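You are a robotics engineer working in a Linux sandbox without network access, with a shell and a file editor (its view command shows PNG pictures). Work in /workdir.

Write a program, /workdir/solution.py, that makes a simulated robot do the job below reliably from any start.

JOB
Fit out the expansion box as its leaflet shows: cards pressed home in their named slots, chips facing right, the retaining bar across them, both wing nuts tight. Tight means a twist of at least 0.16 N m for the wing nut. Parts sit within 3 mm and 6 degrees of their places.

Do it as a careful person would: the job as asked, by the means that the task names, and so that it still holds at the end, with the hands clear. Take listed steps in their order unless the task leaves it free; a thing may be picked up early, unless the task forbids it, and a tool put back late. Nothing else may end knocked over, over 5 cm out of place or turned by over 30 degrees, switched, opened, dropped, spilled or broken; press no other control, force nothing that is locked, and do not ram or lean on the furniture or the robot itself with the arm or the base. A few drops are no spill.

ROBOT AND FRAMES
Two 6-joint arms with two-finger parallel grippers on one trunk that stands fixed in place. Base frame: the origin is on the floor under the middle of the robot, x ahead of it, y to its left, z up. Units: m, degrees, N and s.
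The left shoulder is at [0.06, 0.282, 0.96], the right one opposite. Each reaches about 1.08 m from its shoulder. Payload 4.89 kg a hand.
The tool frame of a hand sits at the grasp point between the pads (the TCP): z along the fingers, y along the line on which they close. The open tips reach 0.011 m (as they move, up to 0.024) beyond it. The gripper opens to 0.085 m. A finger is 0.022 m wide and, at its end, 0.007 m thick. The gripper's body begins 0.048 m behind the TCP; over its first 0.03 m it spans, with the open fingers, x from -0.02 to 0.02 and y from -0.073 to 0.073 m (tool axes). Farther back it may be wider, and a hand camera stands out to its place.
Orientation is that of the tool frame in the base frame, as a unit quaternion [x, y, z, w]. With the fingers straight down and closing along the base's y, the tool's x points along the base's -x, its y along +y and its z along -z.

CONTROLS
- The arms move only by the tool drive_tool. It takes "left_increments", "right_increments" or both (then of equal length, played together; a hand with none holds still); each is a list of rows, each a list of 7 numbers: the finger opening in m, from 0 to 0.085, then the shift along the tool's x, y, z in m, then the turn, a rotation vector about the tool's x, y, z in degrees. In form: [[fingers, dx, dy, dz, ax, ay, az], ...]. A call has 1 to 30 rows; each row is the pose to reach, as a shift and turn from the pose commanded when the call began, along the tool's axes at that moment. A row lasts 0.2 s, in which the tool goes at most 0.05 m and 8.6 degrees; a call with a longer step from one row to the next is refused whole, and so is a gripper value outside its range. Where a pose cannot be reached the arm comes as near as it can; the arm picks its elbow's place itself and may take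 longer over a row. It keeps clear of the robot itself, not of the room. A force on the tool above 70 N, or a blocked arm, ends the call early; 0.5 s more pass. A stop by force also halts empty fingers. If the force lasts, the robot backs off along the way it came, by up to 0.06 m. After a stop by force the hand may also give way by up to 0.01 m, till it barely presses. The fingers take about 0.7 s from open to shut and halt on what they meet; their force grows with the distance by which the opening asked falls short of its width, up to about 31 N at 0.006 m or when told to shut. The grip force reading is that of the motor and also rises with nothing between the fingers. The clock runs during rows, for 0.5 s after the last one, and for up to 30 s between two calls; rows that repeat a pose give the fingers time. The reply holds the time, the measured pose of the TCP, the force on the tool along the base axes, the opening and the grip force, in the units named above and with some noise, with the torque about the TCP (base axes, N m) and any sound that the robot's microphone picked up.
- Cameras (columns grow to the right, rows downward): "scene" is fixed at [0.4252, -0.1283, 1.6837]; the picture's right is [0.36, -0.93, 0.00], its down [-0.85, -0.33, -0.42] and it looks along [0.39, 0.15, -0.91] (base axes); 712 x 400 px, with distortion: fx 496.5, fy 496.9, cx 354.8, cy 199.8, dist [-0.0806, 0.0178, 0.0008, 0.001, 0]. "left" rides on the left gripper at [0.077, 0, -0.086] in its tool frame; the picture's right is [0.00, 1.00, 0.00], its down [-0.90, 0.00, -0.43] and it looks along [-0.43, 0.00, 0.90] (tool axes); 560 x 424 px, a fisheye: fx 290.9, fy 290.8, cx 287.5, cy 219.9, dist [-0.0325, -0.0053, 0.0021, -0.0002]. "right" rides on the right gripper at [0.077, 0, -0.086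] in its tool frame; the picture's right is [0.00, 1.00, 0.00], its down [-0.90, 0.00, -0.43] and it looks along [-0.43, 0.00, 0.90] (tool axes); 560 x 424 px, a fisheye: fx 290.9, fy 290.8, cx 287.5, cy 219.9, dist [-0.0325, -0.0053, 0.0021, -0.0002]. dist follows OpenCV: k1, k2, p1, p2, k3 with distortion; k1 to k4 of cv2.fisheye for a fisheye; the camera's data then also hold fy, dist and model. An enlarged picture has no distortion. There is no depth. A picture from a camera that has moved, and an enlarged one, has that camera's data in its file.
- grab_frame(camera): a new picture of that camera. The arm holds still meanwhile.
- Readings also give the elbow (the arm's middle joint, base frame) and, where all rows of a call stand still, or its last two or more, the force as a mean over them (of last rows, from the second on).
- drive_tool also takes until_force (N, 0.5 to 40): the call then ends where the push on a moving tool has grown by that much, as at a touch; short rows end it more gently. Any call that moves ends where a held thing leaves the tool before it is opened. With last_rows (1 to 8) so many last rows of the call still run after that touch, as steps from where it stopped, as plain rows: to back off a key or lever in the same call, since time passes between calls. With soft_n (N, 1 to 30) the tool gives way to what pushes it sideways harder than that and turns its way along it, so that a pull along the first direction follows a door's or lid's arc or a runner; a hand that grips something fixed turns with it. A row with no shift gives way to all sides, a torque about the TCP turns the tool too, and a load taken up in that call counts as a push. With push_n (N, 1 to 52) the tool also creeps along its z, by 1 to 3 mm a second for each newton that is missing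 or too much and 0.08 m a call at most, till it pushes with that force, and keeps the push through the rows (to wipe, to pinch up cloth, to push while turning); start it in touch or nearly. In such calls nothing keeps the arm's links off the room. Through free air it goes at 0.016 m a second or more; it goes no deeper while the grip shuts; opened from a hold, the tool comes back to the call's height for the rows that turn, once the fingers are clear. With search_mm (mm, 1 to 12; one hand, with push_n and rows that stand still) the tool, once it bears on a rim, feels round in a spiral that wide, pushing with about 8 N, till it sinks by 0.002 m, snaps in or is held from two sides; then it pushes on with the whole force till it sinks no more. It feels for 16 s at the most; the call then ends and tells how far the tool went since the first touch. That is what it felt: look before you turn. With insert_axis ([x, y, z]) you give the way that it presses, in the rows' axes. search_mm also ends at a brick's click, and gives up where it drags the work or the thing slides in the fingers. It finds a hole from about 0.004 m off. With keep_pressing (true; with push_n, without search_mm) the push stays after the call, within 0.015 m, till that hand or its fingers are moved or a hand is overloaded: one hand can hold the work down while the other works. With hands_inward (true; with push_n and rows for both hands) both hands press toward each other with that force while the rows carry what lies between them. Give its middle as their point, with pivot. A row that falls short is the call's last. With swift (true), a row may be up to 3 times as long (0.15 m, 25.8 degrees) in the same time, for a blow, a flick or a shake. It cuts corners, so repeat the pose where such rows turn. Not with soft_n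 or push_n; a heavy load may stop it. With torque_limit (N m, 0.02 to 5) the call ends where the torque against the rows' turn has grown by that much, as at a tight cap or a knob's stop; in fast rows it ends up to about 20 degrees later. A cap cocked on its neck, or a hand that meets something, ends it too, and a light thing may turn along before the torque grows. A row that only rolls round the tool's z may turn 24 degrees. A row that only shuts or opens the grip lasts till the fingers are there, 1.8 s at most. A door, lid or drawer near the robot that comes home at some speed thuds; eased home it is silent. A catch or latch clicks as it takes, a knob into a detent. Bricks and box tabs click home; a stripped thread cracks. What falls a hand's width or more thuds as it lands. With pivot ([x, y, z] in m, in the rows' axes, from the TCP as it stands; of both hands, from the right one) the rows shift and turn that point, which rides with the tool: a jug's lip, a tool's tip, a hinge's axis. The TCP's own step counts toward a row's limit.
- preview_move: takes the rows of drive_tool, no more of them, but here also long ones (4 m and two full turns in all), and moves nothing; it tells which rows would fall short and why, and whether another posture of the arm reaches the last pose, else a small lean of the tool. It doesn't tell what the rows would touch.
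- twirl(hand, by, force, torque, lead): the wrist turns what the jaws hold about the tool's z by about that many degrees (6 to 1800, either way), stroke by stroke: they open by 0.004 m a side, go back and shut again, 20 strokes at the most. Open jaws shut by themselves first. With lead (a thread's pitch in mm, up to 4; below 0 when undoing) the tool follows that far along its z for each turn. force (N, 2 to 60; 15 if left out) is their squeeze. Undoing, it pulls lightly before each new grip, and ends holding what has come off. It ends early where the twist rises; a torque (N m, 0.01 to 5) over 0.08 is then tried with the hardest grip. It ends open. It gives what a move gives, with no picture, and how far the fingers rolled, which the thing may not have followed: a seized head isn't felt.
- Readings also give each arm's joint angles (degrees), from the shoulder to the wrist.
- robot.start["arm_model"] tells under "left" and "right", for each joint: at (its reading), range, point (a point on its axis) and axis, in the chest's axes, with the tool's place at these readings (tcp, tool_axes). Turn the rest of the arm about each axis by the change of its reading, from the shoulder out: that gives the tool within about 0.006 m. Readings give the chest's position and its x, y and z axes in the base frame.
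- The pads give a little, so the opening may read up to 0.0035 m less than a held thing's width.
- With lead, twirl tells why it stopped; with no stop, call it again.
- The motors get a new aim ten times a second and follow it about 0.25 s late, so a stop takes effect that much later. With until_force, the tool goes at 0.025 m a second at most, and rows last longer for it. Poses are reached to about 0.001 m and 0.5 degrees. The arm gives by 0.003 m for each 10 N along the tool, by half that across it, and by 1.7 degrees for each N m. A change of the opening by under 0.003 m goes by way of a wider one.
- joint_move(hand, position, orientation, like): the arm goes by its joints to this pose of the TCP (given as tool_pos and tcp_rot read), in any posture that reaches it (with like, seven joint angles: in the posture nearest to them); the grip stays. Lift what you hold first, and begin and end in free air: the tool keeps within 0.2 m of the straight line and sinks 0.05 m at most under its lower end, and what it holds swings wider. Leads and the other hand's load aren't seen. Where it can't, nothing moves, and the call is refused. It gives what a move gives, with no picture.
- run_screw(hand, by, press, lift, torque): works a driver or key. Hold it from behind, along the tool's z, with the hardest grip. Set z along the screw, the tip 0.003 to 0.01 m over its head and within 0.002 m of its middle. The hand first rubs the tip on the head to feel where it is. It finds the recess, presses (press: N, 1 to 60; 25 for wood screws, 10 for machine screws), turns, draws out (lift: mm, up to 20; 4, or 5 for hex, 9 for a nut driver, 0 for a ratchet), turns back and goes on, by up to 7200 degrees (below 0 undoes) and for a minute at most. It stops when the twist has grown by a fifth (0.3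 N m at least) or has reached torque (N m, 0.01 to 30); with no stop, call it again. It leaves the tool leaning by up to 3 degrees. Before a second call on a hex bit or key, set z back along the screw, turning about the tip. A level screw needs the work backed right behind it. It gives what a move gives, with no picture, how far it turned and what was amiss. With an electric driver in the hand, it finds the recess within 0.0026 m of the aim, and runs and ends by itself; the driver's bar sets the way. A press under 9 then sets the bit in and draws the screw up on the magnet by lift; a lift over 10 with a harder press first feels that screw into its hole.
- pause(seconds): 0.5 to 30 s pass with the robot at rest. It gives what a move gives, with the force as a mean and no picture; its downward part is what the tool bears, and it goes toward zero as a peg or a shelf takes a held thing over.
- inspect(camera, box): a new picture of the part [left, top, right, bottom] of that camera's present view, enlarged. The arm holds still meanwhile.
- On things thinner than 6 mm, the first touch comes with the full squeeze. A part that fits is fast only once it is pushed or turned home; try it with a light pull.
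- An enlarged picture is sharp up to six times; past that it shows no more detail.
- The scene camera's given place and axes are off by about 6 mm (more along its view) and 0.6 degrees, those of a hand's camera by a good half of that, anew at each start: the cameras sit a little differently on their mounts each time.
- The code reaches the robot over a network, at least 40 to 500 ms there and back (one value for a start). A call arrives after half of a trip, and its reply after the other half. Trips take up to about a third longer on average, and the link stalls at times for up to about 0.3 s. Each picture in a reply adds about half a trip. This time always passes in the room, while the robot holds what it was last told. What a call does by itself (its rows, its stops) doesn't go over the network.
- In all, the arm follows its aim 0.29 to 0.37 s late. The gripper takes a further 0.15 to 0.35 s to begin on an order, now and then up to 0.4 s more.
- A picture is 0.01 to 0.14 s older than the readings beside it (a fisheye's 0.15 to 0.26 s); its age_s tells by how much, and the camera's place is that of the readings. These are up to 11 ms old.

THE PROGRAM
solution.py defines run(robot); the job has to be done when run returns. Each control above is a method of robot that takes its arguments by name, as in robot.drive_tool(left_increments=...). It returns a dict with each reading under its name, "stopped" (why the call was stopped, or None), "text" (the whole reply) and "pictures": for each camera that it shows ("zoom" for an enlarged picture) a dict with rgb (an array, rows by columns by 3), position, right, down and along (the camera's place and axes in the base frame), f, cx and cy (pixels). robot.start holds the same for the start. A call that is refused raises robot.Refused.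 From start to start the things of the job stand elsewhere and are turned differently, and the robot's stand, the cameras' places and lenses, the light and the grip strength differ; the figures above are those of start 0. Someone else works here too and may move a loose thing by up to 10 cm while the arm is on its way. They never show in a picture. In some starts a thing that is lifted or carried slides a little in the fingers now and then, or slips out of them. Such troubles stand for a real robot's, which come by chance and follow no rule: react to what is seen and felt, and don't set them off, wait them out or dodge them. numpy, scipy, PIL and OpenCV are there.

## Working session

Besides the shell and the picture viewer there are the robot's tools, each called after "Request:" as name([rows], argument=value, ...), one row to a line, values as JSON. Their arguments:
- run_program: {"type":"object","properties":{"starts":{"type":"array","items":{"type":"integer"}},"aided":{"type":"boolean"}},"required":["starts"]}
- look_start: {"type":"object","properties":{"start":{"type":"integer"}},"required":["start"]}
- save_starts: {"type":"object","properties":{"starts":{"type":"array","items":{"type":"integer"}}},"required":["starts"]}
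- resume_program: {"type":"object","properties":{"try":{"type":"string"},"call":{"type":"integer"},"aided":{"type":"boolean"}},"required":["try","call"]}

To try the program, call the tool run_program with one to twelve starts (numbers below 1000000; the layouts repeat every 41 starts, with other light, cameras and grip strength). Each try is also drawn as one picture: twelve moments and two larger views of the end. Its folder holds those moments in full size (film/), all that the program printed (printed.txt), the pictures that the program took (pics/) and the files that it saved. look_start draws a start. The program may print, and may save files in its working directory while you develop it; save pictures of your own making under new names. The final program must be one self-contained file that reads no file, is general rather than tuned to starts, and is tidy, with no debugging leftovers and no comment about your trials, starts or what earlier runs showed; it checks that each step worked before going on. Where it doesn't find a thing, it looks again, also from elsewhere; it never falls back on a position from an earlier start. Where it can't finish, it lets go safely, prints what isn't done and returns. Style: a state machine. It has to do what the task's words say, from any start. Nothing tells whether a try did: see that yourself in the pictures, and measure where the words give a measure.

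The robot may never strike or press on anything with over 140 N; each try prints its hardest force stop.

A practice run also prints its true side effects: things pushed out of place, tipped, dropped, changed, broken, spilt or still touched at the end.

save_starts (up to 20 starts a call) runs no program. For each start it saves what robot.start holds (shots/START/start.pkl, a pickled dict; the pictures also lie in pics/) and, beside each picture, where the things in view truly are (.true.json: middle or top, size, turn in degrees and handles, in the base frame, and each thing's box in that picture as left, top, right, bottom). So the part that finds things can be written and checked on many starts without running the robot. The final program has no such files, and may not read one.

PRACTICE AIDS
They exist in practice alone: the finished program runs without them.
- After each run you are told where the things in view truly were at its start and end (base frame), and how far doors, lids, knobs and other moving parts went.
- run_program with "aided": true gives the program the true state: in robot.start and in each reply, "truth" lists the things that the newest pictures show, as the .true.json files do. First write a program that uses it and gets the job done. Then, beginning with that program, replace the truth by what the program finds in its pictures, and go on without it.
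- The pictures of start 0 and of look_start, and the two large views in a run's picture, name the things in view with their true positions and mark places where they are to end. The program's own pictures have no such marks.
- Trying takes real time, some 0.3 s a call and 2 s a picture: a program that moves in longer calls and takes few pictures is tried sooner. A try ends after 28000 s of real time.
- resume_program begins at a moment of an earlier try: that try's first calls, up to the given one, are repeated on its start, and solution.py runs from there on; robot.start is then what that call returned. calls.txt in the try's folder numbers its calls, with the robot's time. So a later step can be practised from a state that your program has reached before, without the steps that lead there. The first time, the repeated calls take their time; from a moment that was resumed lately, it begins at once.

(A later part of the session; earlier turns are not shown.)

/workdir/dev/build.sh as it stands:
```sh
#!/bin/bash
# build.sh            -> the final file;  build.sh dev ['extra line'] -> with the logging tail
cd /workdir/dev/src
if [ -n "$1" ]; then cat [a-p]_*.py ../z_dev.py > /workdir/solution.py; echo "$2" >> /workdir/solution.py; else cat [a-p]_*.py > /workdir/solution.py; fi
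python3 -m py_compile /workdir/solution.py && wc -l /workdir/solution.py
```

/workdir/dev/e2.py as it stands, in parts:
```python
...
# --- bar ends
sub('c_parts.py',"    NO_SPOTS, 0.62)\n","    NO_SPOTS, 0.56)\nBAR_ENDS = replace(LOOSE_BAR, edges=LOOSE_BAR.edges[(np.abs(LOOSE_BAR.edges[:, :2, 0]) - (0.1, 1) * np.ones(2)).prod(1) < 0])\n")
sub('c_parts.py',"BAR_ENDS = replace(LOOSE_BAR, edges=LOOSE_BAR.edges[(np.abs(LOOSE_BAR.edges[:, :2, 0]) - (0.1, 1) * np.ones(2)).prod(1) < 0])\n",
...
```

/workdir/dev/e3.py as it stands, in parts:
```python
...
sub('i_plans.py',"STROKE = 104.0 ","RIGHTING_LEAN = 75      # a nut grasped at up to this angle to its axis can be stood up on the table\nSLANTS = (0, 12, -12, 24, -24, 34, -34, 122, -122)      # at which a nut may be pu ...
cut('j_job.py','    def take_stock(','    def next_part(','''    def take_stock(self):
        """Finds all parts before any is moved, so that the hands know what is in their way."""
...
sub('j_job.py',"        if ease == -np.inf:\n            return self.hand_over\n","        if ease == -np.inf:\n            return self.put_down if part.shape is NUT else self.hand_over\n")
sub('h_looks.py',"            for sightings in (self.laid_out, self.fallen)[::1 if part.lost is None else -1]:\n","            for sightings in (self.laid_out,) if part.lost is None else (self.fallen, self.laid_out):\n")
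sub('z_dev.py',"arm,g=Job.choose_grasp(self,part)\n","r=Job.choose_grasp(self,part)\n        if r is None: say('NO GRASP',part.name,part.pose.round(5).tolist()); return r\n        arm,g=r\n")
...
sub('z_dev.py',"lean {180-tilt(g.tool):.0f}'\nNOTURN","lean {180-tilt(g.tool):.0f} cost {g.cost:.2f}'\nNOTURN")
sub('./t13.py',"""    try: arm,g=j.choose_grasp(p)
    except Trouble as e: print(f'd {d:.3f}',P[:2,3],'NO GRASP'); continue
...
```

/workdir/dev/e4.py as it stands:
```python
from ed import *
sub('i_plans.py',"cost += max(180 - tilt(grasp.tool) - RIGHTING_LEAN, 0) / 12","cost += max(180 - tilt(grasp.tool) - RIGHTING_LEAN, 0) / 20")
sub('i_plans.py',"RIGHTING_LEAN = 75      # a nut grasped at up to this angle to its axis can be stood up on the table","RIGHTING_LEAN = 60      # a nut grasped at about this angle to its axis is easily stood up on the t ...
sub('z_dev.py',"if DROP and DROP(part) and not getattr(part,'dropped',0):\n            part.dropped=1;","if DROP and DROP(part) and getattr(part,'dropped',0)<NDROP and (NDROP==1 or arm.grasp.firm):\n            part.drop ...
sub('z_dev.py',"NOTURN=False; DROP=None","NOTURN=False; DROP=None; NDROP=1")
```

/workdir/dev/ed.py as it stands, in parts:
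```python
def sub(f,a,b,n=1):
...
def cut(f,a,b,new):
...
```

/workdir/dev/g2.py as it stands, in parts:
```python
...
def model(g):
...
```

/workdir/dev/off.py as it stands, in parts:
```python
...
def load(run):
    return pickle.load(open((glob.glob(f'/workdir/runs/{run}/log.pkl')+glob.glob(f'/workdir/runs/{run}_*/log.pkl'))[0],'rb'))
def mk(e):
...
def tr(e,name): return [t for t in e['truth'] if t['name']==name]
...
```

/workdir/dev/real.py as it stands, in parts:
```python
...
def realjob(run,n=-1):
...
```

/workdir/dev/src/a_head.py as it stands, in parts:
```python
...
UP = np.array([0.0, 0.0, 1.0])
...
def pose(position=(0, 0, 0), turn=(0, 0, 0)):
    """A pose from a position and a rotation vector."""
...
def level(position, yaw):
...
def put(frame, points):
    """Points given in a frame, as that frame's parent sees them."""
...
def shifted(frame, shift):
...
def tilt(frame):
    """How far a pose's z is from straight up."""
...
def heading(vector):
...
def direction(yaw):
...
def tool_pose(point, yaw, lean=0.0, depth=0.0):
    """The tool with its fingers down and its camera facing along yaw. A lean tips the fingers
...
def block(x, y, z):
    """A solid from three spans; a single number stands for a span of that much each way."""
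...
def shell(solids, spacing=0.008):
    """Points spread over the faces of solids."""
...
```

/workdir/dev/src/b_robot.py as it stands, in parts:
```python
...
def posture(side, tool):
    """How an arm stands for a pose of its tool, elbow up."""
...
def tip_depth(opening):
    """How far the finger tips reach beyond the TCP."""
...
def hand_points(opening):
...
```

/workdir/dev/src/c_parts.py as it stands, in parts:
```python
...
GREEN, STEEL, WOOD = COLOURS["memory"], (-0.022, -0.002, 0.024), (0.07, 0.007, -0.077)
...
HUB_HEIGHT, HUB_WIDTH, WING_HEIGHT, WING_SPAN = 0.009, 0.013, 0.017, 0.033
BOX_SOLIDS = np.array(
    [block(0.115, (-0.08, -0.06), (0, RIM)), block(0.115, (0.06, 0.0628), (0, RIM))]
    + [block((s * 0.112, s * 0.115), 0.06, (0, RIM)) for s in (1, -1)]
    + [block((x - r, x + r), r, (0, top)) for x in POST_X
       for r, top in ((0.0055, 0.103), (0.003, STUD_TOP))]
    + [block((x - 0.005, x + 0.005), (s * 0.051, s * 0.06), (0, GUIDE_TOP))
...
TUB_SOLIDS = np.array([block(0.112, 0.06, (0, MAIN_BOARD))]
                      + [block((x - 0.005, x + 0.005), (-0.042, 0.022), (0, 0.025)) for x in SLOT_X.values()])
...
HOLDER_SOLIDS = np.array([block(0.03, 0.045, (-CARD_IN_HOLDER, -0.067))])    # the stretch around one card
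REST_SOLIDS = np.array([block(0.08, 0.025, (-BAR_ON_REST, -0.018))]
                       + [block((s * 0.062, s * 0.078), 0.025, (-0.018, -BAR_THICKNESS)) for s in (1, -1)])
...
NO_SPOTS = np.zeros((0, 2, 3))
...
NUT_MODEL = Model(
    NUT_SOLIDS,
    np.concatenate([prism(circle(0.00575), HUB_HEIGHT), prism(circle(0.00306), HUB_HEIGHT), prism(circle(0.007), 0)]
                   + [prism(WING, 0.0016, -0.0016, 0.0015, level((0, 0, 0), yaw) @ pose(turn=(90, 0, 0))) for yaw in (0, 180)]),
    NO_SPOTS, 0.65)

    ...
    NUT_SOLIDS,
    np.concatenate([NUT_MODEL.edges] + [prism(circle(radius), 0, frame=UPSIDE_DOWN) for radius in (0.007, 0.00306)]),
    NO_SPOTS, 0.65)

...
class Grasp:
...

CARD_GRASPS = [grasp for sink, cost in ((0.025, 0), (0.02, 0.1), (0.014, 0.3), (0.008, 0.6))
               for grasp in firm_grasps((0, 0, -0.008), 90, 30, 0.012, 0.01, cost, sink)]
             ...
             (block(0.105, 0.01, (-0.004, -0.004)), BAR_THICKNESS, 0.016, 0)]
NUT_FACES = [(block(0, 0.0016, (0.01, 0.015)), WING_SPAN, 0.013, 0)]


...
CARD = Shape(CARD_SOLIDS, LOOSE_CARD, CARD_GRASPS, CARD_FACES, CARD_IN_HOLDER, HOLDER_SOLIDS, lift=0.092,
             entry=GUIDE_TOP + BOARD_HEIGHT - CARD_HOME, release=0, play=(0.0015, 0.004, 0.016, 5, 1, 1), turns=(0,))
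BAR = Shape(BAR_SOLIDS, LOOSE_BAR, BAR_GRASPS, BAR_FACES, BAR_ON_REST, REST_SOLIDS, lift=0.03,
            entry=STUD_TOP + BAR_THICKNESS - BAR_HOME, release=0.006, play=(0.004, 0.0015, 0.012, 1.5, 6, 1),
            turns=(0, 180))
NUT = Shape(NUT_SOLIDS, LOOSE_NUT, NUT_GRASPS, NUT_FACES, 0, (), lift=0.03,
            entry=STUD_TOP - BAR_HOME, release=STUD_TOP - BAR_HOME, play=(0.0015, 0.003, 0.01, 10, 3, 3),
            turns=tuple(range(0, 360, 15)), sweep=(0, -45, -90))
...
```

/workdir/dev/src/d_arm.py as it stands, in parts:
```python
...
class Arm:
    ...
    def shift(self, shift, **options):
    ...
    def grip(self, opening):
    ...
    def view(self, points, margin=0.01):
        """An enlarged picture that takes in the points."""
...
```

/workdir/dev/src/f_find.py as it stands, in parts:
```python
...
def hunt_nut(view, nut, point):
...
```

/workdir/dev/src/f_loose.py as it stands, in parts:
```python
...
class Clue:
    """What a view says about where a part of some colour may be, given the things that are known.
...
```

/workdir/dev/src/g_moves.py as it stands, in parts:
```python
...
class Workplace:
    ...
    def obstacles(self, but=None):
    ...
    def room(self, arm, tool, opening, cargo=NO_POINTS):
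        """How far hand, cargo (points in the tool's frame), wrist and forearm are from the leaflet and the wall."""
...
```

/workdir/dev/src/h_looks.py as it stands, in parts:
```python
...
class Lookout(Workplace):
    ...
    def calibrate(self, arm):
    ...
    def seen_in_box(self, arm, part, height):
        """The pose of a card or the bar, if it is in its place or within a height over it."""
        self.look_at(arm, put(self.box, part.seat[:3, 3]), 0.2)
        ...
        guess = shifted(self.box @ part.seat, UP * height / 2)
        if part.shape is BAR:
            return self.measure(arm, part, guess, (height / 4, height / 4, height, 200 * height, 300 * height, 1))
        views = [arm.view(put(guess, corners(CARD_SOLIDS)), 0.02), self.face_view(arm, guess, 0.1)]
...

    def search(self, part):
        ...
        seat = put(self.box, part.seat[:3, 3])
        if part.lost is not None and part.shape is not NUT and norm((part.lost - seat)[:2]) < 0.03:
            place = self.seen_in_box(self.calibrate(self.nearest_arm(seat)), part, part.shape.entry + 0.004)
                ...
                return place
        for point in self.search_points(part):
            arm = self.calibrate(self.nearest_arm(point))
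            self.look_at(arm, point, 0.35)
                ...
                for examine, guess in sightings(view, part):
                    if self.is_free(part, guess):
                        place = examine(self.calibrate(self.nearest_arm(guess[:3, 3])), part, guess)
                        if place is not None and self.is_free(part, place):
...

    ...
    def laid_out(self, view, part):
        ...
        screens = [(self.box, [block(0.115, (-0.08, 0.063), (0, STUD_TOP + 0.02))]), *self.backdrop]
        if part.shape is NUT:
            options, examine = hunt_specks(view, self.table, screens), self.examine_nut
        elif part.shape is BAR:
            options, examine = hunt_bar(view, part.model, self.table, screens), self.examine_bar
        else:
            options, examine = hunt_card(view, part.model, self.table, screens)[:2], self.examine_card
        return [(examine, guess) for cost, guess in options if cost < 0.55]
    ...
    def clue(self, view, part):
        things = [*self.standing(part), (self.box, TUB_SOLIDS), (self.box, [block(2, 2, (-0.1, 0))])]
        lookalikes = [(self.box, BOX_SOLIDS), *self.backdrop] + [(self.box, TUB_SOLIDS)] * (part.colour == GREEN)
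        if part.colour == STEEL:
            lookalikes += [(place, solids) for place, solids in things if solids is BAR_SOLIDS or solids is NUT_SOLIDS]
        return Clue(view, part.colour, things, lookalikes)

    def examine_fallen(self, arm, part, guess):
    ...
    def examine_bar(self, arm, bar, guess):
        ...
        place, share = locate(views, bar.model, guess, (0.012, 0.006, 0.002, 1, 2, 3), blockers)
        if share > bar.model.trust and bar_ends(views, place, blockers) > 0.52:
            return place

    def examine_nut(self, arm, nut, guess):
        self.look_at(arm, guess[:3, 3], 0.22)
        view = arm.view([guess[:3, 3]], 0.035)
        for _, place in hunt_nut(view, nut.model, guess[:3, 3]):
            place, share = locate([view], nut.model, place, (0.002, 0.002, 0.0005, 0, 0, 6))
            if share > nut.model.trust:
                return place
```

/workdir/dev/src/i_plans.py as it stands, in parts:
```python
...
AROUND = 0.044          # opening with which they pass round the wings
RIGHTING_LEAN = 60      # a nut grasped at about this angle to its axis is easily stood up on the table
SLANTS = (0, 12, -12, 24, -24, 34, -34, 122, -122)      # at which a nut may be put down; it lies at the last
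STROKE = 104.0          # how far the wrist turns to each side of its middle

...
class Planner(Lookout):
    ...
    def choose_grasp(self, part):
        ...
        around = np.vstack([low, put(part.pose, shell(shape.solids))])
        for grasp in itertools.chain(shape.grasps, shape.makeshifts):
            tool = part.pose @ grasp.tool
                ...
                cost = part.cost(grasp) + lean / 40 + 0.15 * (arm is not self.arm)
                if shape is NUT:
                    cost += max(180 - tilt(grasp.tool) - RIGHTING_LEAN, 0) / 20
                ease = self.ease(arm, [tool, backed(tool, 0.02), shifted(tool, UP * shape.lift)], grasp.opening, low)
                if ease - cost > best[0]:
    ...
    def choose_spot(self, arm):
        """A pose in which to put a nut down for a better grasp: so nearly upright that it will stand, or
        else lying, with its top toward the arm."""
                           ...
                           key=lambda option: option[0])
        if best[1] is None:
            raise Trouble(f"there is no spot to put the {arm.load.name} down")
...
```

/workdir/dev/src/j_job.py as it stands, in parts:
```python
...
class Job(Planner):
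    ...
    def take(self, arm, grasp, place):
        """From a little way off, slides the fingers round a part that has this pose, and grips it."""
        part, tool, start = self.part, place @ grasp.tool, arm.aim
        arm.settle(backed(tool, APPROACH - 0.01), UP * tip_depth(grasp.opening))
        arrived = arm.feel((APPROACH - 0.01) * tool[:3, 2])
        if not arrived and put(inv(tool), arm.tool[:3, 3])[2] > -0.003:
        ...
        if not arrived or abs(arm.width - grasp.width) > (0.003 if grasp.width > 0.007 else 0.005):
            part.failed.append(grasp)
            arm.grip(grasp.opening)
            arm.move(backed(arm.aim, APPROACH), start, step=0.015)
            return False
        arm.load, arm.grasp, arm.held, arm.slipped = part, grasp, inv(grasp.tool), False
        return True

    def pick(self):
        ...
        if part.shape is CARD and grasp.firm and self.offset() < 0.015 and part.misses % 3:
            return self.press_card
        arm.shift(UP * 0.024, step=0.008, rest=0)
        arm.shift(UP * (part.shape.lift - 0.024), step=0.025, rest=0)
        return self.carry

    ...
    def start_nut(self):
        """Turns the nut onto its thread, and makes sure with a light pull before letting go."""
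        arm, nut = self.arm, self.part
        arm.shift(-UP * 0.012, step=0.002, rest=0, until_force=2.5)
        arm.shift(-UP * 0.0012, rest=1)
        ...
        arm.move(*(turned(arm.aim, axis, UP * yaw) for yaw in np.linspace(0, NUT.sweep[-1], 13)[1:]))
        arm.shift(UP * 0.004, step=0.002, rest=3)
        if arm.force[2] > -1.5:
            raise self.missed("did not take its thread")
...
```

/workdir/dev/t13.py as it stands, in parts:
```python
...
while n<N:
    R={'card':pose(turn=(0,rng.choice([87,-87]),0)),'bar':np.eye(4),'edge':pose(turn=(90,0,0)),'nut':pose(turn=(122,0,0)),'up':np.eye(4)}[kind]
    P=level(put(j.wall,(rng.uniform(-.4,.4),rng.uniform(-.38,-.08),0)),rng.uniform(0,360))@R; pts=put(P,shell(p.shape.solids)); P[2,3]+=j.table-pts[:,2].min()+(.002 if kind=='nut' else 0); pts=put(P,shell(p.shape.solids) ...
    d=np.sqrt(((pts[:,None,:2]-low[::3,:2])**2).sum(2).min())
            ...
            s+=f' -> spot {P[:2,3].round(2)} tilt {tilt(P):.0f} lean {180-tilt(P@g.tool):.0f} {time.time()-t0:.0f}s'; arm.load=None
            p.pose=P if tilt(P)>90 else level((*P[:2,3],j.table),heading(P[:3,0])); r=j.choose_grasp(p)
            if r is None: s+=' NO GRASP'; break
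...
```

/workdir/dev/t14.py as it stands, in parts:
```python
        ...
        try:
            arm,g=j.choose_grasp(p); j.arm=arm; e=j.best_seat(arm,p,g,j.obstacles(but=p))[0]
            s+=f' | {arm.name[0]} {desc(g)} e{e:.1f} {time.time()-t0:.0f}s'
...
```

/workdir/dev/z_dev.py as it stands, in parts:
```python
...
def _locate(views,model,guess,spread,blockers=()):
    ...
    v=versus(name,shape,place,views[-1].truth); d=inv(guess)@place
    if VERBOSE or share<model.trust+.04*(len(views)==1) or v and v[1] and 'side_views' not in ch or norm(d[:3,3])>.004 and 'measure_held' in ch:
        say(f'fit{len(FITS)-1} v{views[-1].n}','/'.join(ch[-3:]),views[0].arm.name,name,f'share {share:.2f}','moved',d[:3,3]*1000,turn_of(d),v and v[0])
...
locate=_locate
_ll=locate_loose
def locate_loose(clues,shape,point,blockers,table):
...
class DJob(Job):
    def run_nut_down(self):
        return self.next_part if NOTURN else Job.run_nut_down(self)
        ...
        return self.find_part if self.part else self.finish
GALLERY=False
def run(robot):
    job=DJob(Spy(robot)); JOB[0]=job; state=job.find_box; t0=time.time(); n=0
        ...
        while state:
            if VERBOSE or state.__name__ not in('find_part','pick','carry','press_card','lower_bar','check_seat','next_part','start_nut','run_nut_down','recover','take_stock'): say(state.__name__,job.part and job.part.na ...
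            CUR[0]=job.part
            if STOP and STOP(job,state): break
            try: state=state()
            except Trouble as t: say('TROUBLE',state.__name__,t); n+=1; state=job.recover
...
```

```bash
cd /workdir/dev; cat > t21.py <<'E'
"shares of true and false fits by tag"
from off import *
import collections
R=collections.defaultdict(list)
for d in sorted(glob.glob('/workdir/runs/03[0-9]_*'))if len(sys.argv)<2 else sum([glob.glob(f'/workdir/runs/{a}_*') for a in sys.argv[1:]],[]):
    try: L,F=pickle.load(open(d+'/log.pkl','rb'))
    except Exception: continue
    for k,f in enumerate(F):
        tag=[t for t in f['tag'] if t in('examine_nut','examine_bar','pick','measure_held','run_nut_down','check_seat','examine_card','locate_loose')]
        if not tag or 'box' in f['name'] or 'rated' in f['tag']: continue
        shape=NUT if 'nut' in f['name'] else BAR if 'bar' in f['name'] else CARD
        ts=tr(L[f['views'][-1]],f['name'])
        c=put(f['place'],{CARD:(0,0,-.043),BAR:(0,0,-.004),NUT:(0,0,.0083)}[shape])
        ok=any(norm(c-t['centre'])<.004 for t in ts)
        R[(tag[-1],f['name'] if shape is not CARD else 'card',ok)].append((round(f['share'],2),os.path.basename(d),k))
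for key in sorted(R):
    v=sorted(R[key]); print(key,len(v),v[:5] if key[2] else v[-5:],'med',v[len(v)//2][0])
E
python3 t21.py
```

```text
('check_seat', 'card', False) 2 [(np.float64(0.41), '033_start3', 48), (np.float64(0.52), '033_start6', 48)] med 0.52
('check_seat', 'card', True) 109 [(np.float64(0.81), '030_start8', 29), (np.float64(0.82), '030_start15', 34), (np.float64(0.82), '030_start8', 56), (np.float64(0.83), '033_start3', 66), (np.float64(0.85), '030_start10', 29)] med 0.95
('check_seat', 'retaining bar', True) 18 [(np.float64(0.77), '030_start8', 67), (np.float64(0.8), '032_start20', 72), (np.float64(0.82), '033_start6', 227), (np.float64(0.83), '030_start13', 63), (np.float64(0.85), '030_start15', 65)] med 0.9
('examine_bar', 'retaining bar', False) 52 [(np.float64(0.95), '032_start3', 81), (np.float64(0.96), '032_start3', 78), (np.float64(0.96), '032_start3', 79), (np.float64(0.96), '032_start37', 70), (np.float64(0.97), '032_start37', 72)] med 0.85
('examine_bar', 'retaining bar', True) 33 [(np.float64(0.75), '030_start22', 43), (np.float64(0.76), '034_start17', 11), (np.float64(0.77), '034_start2', 17), (np.float64(0.84), '030_start2', 57), (np.float64(0.87), '030_start8', 57)] med 0.94
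('examine_card', 'card', False) 43 [(np.float64(0.54), '032_start20', 55), (np.float64(0.56), '032_start20', 57), (np.float64(0.59), '032_start20', 52), (np.float64(0.6), '032_start20', 56), (np.float64(0.66), '032_start20', 53)] med 0.29
('examine_card', 'card', True) 153 [(np.float64(0.81), '033_start3', 14), (np.float64(0.83), '034_start2', 16), (np.float64(0.84), '030_start10', 39), (np.float64(0.84), '032_start20', 39), (np.float64(0.85), '030_start14', 43)] med 0.91
('examine_nut', 'wing nut', False) 14 [(np.float64(0.98), '032_start12', 83), (np.float64(0.98), '032_start12', 87), (np.float64(0.99), '032_start12', 84), (np.float64(0.99), '032_start12', 86), (np.float64(1.0), '032_start12', 85)] med 0.96
('examine_nut', 'wing nut', True) 73 [(np.float64(0.91), '030_start4', 76), (np.float64(0.92), '030_start11', 72), (np.float64(0.92), '030_start8', 68), (np.float64(0.92), '034_start2', 18), (np.float64(0.93), '030_start11', 74)] med 0.96
('measure_held', 'card', False) 13 [(np.float64(0.66), '033_start3', 40), (np.float64(0.69), '033_start6', 46), (np.float64(0.7), '033_start3', 43), (np.float64(0.71), '033_start6', 43), (np.float64(0.72), '033_start3', 46)] med 0.54
('measure_held', 'card', True) 258 [(np.float64(0.59), '030_start15', 28), (np.float64(0.64), '030_start15', 39), (np.float64(0.65), '032_start3', 25), (np.float64(0.67), '032_start3', 67), (np.float64(0.69), '030_start3', 27)] med 0.8
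('measure_held', 'retaining bar', True) 79 [(np.float64(0.78), '030_start22', 58), (np.float64(0.83), '030_start13', 59), (np.float64(0.84), '030_start22', 72), (np.float64(0.85), '030_start22', 65), (np.float64(0.85), '030_start22', 102)] med 0.9
('measure_held', 'wing nut', True) 65 [(np.float64(0.91), '034_start2', 516), (np.float64(0.93), '034_start2', 515), (np.float64(0.95), '033_start3', 127), (np.float64(0.96), '030_start4', 72), (np.float64(0.96), '033_start11', 157)] med 0.99
('pick', 'card', True) 136 [(np.float64(0.69), '033_start11', 63), (np.float64(0.76), '033_start6', 85), (np.float64(0.79), '033_start5', 68), (np.float64(0.82), '030_start13', 36), (np.float64(0.82), '033_start11', 99)] med 0.99
('pick', 'retaining bar', False) 1 [(np.float64(0.71), '033_start6', 218)] med 0.71
('pick', 'retaining bar', True) 30 [(np.float64(0.84), '032_start12', 60), (np.float64(0.86), '030_start31', 62), (np.float64(0.89), '030_start3', 62), (np.float64(0.89), '032_start3', 71), (np.float64(0.89), '033_start11', 145)] med 0.92
('pick', 'wing nut', False) 7 [(np.float64(0.04), '032_start20', 76), (np.float64(0.07), '032_start12', 73), (np.float64(0.42), '034_start2', 480), (np.float64(0.5), '034_start13', 33), (np.float64(0.58), '034_start8', 454)] med 0.07
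('pick', 'wing nut', True) 59 [(np.float64(0.94), '034_start2', 514), (np.float64(0.97), '033_start11', 155), (np.float64(0.97), '034_start0', 79), (np.float64(0.97), '034_start17', 409), (np.float64(0.97), '034_start2', 20)] med 0.99
('run_nut_down', 'wing nut', True) 17 [(np.float64(0.92), '030_start7', 74), (np.float64(0.94), '030_start4', 82), (np.float64(0.94), '030_start8', 81), (np.float64(0.95), '030_start13', 70), (np.float64(0.96), '030_start13', 77)] med 0.97
```

```bash
cd /workdir/dev; cat t15.py; python3 t15.py 034_start17 11; cp /workdir/view/a.png /workdir/view/b.png; python3 t15.py 032_start12 83; python3 - <<'E'
import pickle
L,F=pickle.load(open('/workdir/runs/032_start12/log.pkl','rb'))
f=F[83]; print(f['place'][:3,3],[t for t in L[f['views'][-1]]['truth'] if 'nut' in t['name']])
E
```

```text
"one fit on all its views; green = borne out"
from off import *
L,F=load(sys.argv[1]); ims=[]; sc=float(os.environ.get('S',.8))
for a in sys.argv[2:]:
    f=F[int(a)]; m=model_of(f['name'],f.get('loose')); P=f['place']
    for n,t in zip(f['views'],f['tools']):
        v=mk(L[n]); v.tool=t; e=visible(v,m,P,f['blockers'])
        ok=np.array([(lambda r:len(r) and abs(r[0])<.0005)(find_edges(v,e[k:k+1],P,.0007)(P)) for k in range(len(e))],bool)
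        im=draw(v,put(P,e[~ok,0]),sc,f'{a} v{n} {ok.sum()}/{len(e)}',col='red'); draw(v,put(P,e[ok,0]),sc,col='lime',im=im); ims.append(im)
sheet(ims,int(os.environ.get('C',3)))
[0.89077551 0.11086529 0.73958204] [{'name': 'wing nut', 'centre': [0.886, 0.017, 0.867], 'size': [0.033, 0.013, 0.017], 'yaw': -160.0, 'tilt': 0, 'foot_top_z': [0.858, 0.875]}, {'name': 'wing nut', 'centre': [0.889, 0.111, 0.753], 'size': [0.033, 0.013, 0.017], 'yaw': 80.0, 'tilt': 0, 'foot_top_z': [0.745, 0.762]}]
```

View /workdir/view/b.png

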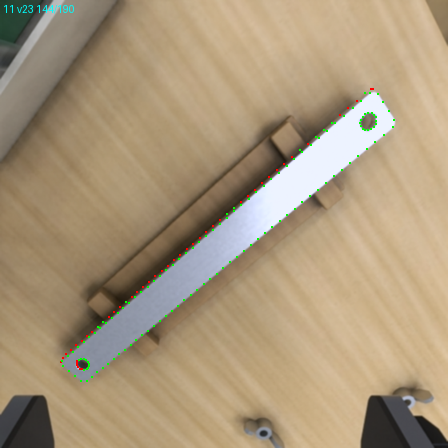

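```bash
cd /workdir/dev; cp -r src old/src_035; python3 - <<'E'
from ed import *
sub('c_parts.py',"""for yaw in (0, 180)]),
    NO_SPOTS, 0.65)""","""for yaw in (0, 180)]),
    NO_SPOTS, 0.8)""")
sub('c_parts.py',"""for radius in (0.007, 0.00306)]),
    NO_SPOTS, 0.65)""","""for radius in (0.007, 0.00306)]),
    NO_SPOTS, 0.8)""")
sub('c_parts.py',"NUT_FACES = [(block(0, 0.0016, (0.01, 0.015)), WING_SPAN, 0.013, 0)]\n","")
sub('c_parts.py',"NUT_GRASPS, NUT_FACES, 0","NUT_GRASPS, [], 0")
sub('c_parts.py',"CARD_GRASPS = [grasp",'''def wing_pinches(place):
    """Grasps of the wing tips of a nut that lies anyhow, with the finger tips right down on the ground.
    One that comes more from the nut's top makes it easier to stand the nut up."""
    tips = put(place, [(side * WING_SPAN / 2, 0, 0.0125) for side in (1, -1)])
    ground, width = put(place, NUT_MODEL.edges[:, 0])[:, 2].min(), norm((tips[0] - tips[1])[:2])
    for (sink, cost), side, lean in itertools.product(((0.0012, 0), (-0.0008, 0.5)), (90, -90), range(0, 41, 10)):
        yaw = heading(tips[0] - tips[1]) + side
        corner = (*tips.mean(0)[:2], ground - sink) - np.interp(lean, (0, 10, 40), (0.011, 0.004, 0.001)) * direction(yaw)
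        tool = inv(place) @ tool_pose(corner, yaw, lean, tip_depth(width)) @ pose((-0.011, 0, 0))
        cost += max(105 - tilt(tool), 0) / 20
        yield from (Grasp(tool @ level((0, 0, 0), roll), width, width + 0.009, cost) for roll in (0, 180))


CARD_GRASPS = [grasp''')
sub('i_plans.py',"RIGHTING_LEAN = 60      # a nut grasped at about this angle to its axis is easily stood up on the table\n","")
sub('i_plans.py',"SLANTS = (0, 12, -12, 24, -24, 34, -34, 122, -122)      # at which a nut may be put down; it lies at the last\n","SLANTS = (0, 10, 18, 26, 33, 60, 90, 120)       # at which a nut may be put down; up to 40 it comes to stand\n")
sub('i_plans.py',"itertools.chain(shape.grasps, shape.makeshifts):","itertools.chain(shape.grasps, wing_pinches(part.pose) if shape is NUT else shape.makeshifts):")
sub('i_plans.py',"""                if shape is NUT:
                    cost += max(180 - tilt(grasp.tool) - RIGHTING_LEAN, 0) / 20
""","")
cut('i_plans.py','        """A pose in which to put a nut down','        if best[1] is None:','''        """A pose in which to put a nut down for a better grasp, as nearly upright as the hand allows."""
        low, best = self.obstacles(), (-np.inf, None)
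        outline = np.vstack([NUT_MODEL.edges[:, 0], put(inv(arm.held), hand_points(arm.grasp.opening))])
        spots = sorted(self.free_spots(low), key=lambda point: norm(point - self.box[:3, 3]))
        for slant, way, yaw in itertools.product(SLANTS, (1, -1), range(0, 360, 30)):
            stance = level((0, 0, 0), yaw) @ pose(turn=way * slant * arm.held[1, :3])
            heights, lean = put(stance, outline)[:, 2], 180 - tilt(stance @ inv(arm.held))
            fall = heights[:len(NUT_MODEL.edges)].min() - heights.min()
            for point in spots if fall < 0.006 and lean < 65 else ():
                cost = slant / 30 + lean / 60 + 150 * fall + 2 * norm(point - self.box[:3, 3])
                if 1.4 - cost > best[0]:
                    place = shifted(stance, point - UP * heights.min())
                    tool = place @ inv(arm.held)
                    ease = self.ease(arm, [tool, shifted(tool, UP * 0.04)], arm.grasp.opening, low)
                    best = max(best, (ease - cost, place), key=lambda option: option[0])
''')
# looks
sub('h_looks.py',"if share > bar.model.trust and bar_ends","if share > 0.88 * bar.model.trust and bar_ends")
cut('h_looks.py',"    def examine_nut(",None,'''    def examine_nut(self, arm, nut, guess):
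        """The pose of an upright nut, or None. A second view tells how high it stands."""
        self.look_at(arm, guess[:3, 3], 0.22)
        views = [arm.view([guess[:3, 3]], 0.035)]
        guess = hunt_nut(views[0], nut.model, guess[:3, 3])[0][1]
        place, share = locate(views, nut.model, guess, (0.002, 0.002, 0.0005, 0, 0, 6))
        if share > nut.model.trust:
            self.look_at(arm, place[:3, 3], 0.22, aside=0.07 * arm.side)
            views.append(arm.view([place[:3, 3]], 0.035))
            place, share = locate(views, nut.model, place, (0.003, 0.003, 0.008, 0, 0, 3), self.blockers(nut))
        return place if share > nut.model.trust else None
''')
sub('h_looks.py','"""The pose of a card or the bar, if it is in its place or within a height over it."""','"""The pose of a part, if it is in its place or within a height over it."""')
sub('h_looks.py',"""        if part.shape is BAR:
            return self.measure(arm, part, guess, (height / 4""","""        if part.shape is NUT:
            return self.measure(arm, part, guess, (0.0015, 0.0015, height / 2, 6, 6, 90))
        if part.shape is BAR:
            return self.measure(arm, part, guess, (height / 4""")
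sub('h_looks.py',"if part.lost is not None and part.shape is not NUT and norm(","if part.lost is not None and norm(")
sub('h_looks.py',"""        for point in self.search_points(part):
            arm = self.calibrate(self.nearest_arm(point))""","""        examined = []
        for point in self.search_points(part):
            arm = self.calibrate(self.nearest_arm(point))""")
sub('h_looks.py',"""                    if self.is_free(part, guess):
""","""                    earlier = [spot for way, spot in examined if way == examine and norm(spot - guess[:3, 3]) < 0.02]
                    if self.is_free(part, guess) and len(earlier) < 1 + (part.lost is None):
                        examined.append((examine, guess[:3, 3]))
""")
cut('h_looks.py',"        lookalikes = [(self.box, BOX_SOLIDS), *self.backdrop]","        return Clue(",'''        lookalikes = [(self.box, BOX_SOLIDS), *self.backdrop] + [(self.box, TUB_SOLIDS)] * (part.colour == GREEN)
        if part.colour == STEEL:
            lookalikes = [(place, np.add(solids, block(0.003, 0.003, 0.002))) for place, solids in [*things[:-1], *self.backdrop]
                          if solids is not HOLDER_SOLIDS and solids is not REST_SOLIDS]
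''')
# job
sub('j_job.py',"""            return self.press_card
        arm.shift(UP * 0.024""","""            return self.press_card
        if part.shape is NUT and grasp.firm and self.offset() < 0.015:
            return self.try_thread
        arm.shift(UP * 0.024""")
sub('j_job.py','''        """Turns the nut onto its thread, and makes sure with a light pull before letting go."""
        arm, nut = self.arm, self.part
''','''        """Sets the nut on its stud and turns it onto the thread."""
        arm = self.arm
''')
sub('j_job.py',"""        arm.shift(UP * 0.004, step=0.002, rest=3)
""",'''        return self.try_thread

    def try_thread(self):
        """Makes sure with a light pull that the nut has taken its thread, and only then lets go."""
        arm, nut = self.arm, self.part
        arm.shift(UP * 0.004, step=0.002, rest=3)
''')
sub('j_job.py',"""        part, tool, start = self.part, place @ grasp.tool, arm.aim
""","""        part, tool, start = self.part, place @ grasp.tool, arm.aim
        part.failed.append(grasp)
""")
sub('j_job.py',"""            part.failed.append(grasp)
            arm.grip(grasp.opening)""","""            arm.grip(grasp.opening)""")
sub('j_job.py',"""        arm.load, arm.grasp, arm.held, arm.slipped = part, grasp, inv(grasp.tool), False
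""","""        arm.load, arm.grasp, arm.held, arm.slipped = part, part.failed.pop(), inv(grasp.tool), False
""")
sub('z_dev.py',"'start_nut','run_nut_down'","'start_nut','try_thread','run_nut_down'")
sub('z_dev.py',"            if STOP and STOP(job,state): break\n","            if STOP and STOP(job,state) or CLOCK[0]>CAP: break\n")
sub('z_dev.py',"GALLERY=False\n","GALLERY=False; CAP=2200\n")
sub('t13.py' if 0 else './t13.py',"'nut':pose(turn=(122,0,0))","'nut':pose(turn=(122,0,0)) if n%3==2 else pose(turn=(90,0,0))@level((0,0,0),17)")
sub('./t13.py',"pts=put(P,shell(p.shape.solids)); P[2,3]+=j.table-pts[:,2].min()+(.002 if kind=='nut' else 0);","pts=put(P,NUT_MODEL.edges[:,0] if kind=='nut' else shell(p.shape.solids)); P[2,3]+=j.table-pts[:,2].min();")
sub('./t13.py',"p.pose=P if tilt(P)>90 else","p.pose=P if tilt(P)>45 else")
sub('./t14.py',"arm,g=j.choose_grasp(p);","arm,g=j.choose_grasp(p) or (None,None); assert arm;")
E
grep -n "width 4[56]" -B6 -A3 /workdir/runs/034_*/dev.txt | cut -c1-220 | head -50; python3 t13.py 034_start0 nut 12
```

```text
/workdir/runs/034_start0/dev.txt-19-346s c206 heard: thud
/workdir/runs/034_start0/dev.txt-20-346s c206 TROUBLE carry DROPPED on purpose
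/workdir/runs/034_start0/dev.txt-21-365s c221 LOOSE fit62 v54-56 wing nut share 0.42 at [739.0 185.6 753.8] err [  52.4 -120.6   21.6] yaw -9.9 tilt 155.7/90 15s
/workdir/runs/034_start0/dev.txt-22-383s c227 LOOSE fit70 v54-58 wing nut share 0.34 at [739.4 184.3 767.4] err [  49.8 -121.7   23.7] yaw -20.7 tilt 129.4/90 30s
/workdir/runs/034_start0/dev.txt-23-410s c236 LOOSE fit78 v59-61 wing nut share 0.91 at [674.0 262.0 754.2] err [-1.6 -1.5  3.3] yaw 1.0 tilt 90.5/90 12s
/workdir/runs/034_start0/dev.txt-24-410s c236 grasp right wing nut left makeshift w33 at [0.0 3.4 5.9] lean 60 cost 0.41 world lean 35 1s
/workdir/runs/034_start0/dev.txt:25:444s c248 take False width 45.9/33.0 [ 0.4  0.1 -0.0]
/workdir/runs/034_start0/dev.txt-26-444s c248 TROUBLE pick the right wing nut was not gripped
/workdir/runs/034_start0/dev.txt-27-466s c263 LOOSE fit87 v64-66 wing nut share 0.96 at [687.9 302.9 742.4] err [ 0.4 -0.2  0.4] yaw 0.1 tilt 90.8/90 13s
/workdir/runs/034_start0/dev.txt-28-466s c263 NO GRASP right wing nut [[-0.9519, 0.27852, -0.12774, 0.68748], [-0.11886, 0.04863, 0.99172, 0.29559], [0.28242, 0.9592, -0.01319, 0.74654], [0.0, 0.0, 0.0, 1.0]]
--
/workdir/runs/034_start2/dev.txt-1-0s c0 find_box left wing nut left
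/workdir/runs/034_start2/dev.txt-2-10s c6 survey left wing nut left
/workdir/runs/034_start2/dev.txt-3-136s c90 fit17 v29 search/search/examine_bar left retaining bar share 0.77 moved [-0.2 -0.1  0.2] [-0.2  0.2 -0.1] err [ 0.4  0.2 -0.3] yaw 0.2 tilt 0.3/0
/workdir/runs/034_start2/dev.txt-4-168s c113 heard: thud
/workdir/runs/034_start2/dev.txt-5-168s c113 TROUBLE carry DROPPED on purpose
/workdir/runs/034_start2/dev.txt-6-185s c128 LOOSE fit28 v36-38 wing nut share 0.95 at [778.0 290.2 740.7] err [-0.6  0.1  0.3] yaw 0.0 tilt 0.1/0 7s
/workdir/runs/034_start2/dev.txt:7:211s c141 take False width 46.1/33.0 [-0.0 -0.0 -0.1]
/workdir/runs/034_start2/dev.txt-8-211s c141 TROUBLE pick the left wing nut was not gripped
/workdir/runs/034_start2/dev.txt-9-229s c156 LOOSE fit37 v41-43 wing nut share 0.97 at [855.1 249.4 742.9] err [-0.4  0.3 -0.0] yaw -0.6 tilt 0.5/0 11s
/workdir/runs/034_start2/dev.txt-10-258s c172 TROUBLE carry DROPPED on purpose
d 0.030 [ 0.62 -0.01] l make w32 at [-2. -6.  6.] lean 80 wl 10 0s -> spot [0.77 0.33] tilt 18 lean 62 0s l firm w33 at [0. 0. 2.] lean 0
d 0.057 [ 0.77 -0.34] r make w32 at [-1. -4.  5.] lean 70 wl 20 0s -> spot [0.77 0.33] tilt 33 lean 37 0s l firm w33 at [0. 0. 2.] lean 0
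d 0.042 [ 0.8495 -0.0659] NO GRASP
d 0.036 [0.8422 0.0242] NO GRASP
d 0.043 [ 0.8527 -0.1137] NO GRASP
d 0.045 [ 0.67 -0.21] r make w33 at [ 0. -2.  5.] lean 82 wl 40 0s -> spot [0.77 0.33] tilt 120 lean 38 0s l make w33 at [ 0. -2.  5.] lean 80 -> spot [0.77 0.33] tilt 33 lean 47 0s l firm w33 at [0. 0. 2.] lean 0
d 0.044 [0.62 0.21] l make w32 at [-2. -6.  6.] lean 80 wl 10 0s -> spot [0.77 0.33] tilt 18 lean 62 0s l firm w33 at [0. 0. 2.] lean 0
d 0.025 [ 0.7  -0.24] r make w32 at [-2. -6.  6.] lean 80 wl 10 0s -> spot [0.77 0.33] tilt 33 lean 47 0s l firm w33 at [0. 0. 2.] lean 0
d 0.045 [ 0.8581 -0.0785] NO GRASP
d 0.029 [ 0.62 -0.04] l make w32 at [-2. -6.  6.] lean 80 wl 10 0s -> spot [0.77 0.33] tilt 18 lean 62 0s l firm w33 at [0. 0. 2.] lean 0
d 0.017 [ 0.8825 -0.2285] NO GRASP
d 0.018 [0.8465 0.2365] NO GRASP
```

```bash
cd /workdir/dev; cat > t22.py <<'E'
from real import *
j,L=realjob('034_start0')
for p in j.parts[:6]: p.seated=True
p=j.parts[6]; low=j.obstacles(but=p); print(j.box[:3,3],j.wall[:3,3],j.backdrop[0][0][:3,3],j.backdrop[0][1])
for xy in((0.8825,-0.2285),(0.8465,0.2365),(0.8422,0.0242)):
  for yaw in(0,45,90,135):
    P=level((*xy,j.table+.007),yaw)@pose(turn=(90,0,0))@level((0,0,0),17); p.pose=P; out=[]
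    for g in wing_pinches(P):
        t=P@g.tool
        for a in j.arms:
            ps=a.posture(t); out.append((j.ease(a,[t],g.opening,low),round(ps.slack,3),round(j.room(a,t,g.opening),3),round(180-tilt(t))))
    print(xy,yaw,j.choose_grasp(p) is not None,max(out),max(out,key=lambda o:min(o[1],o[2])))
E
python3 t22.py
```

```text
[0.7474 0.085  0.7398] [0.9963 0.0332 0.7398] [0.8843 0.033  0.7398] [array([[-0.2169, -0.008 ,  0.    ],
       [ 0.2169,  0.03  ,  0.3149]])]
(0.8825, -0.2285) 0 False (-inf, np.float64(0.105), np.float64(0.042), 40) (-inf, np.float64(0.105), np.float64(0.042), 40)
(0.8825, -0.2285) 45 False (-inf, np.float64(0.143), np.float64(-0.018), 40) (-inf, np.float64(0.052), np.float64(0.001), 10)
(0.8825, -0.2285) 90 False (-inf, np.float64(0.204), np.float64(0.003), 40) (-inf, np.float64(0.204), np.float64(0.003), 40)
(0.8825, -0.2285) 135 True (np.float64(0.3819858282138174), np.float64(0.194), np.float64(0.005), 40) (np.float64(0.15276001604591632), np.float64(0.193), np.float64(0.005), 40)
(0.8465, 0.2365) 0 False (-inf, np.float64(0.141), np.float64(-0.015), 40) (-inf, np.float64(0.138), np.float64(-0.015), 30)
(0.8465, 0.2365) 45 False (-inf, np.float64(0.231), np.float64(-0.007), 40) (-inf, np.float64(0.231), np.float64(-0.007), 40)
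(0.8465, 0.2365) 90 False (-inf, np.float64(0.241), np.float64(0.004), 40) (-inf, np.float64(0.241), np.float64(0.004), 40)
(0.8465, 0.2365) 135 False (-inf, np.float64(0.179), np.float64(-0.008), 40) (-inf, np.float64(0.179), np.float64(-0.008), 40)
(0.8422, 0.0242) 0 False (-inf, np.float64(0.107), np.float64(-0.019), 40) (-inf, np.float64(0.044), np.float64(-0.019), 0)
(0.8422, 0.0242) 45 False (-inf, np.float64(0.173), np.float64(-0.004), 40) (-inf, np.float64(0.172), np.float64(-0.004), 40)
(0.8422, 0.0242) 90 False (-inf, np.float64(0.159), np.float64(0.009), 40) (-inf, np.float64(0.159), np.float64(0.009), 40)
(0.8422, 0.0242) 135 False (-inf, np.float64(0.151), np.float64(-0.004), 40) (-inf, np.float64(0.082), np.float64(-0.004), 40)
```

```bash
cd /workdir/dev; ./build.sh dev 'CAP=2200'
```

```text
2198 /workdir/solution.py
```

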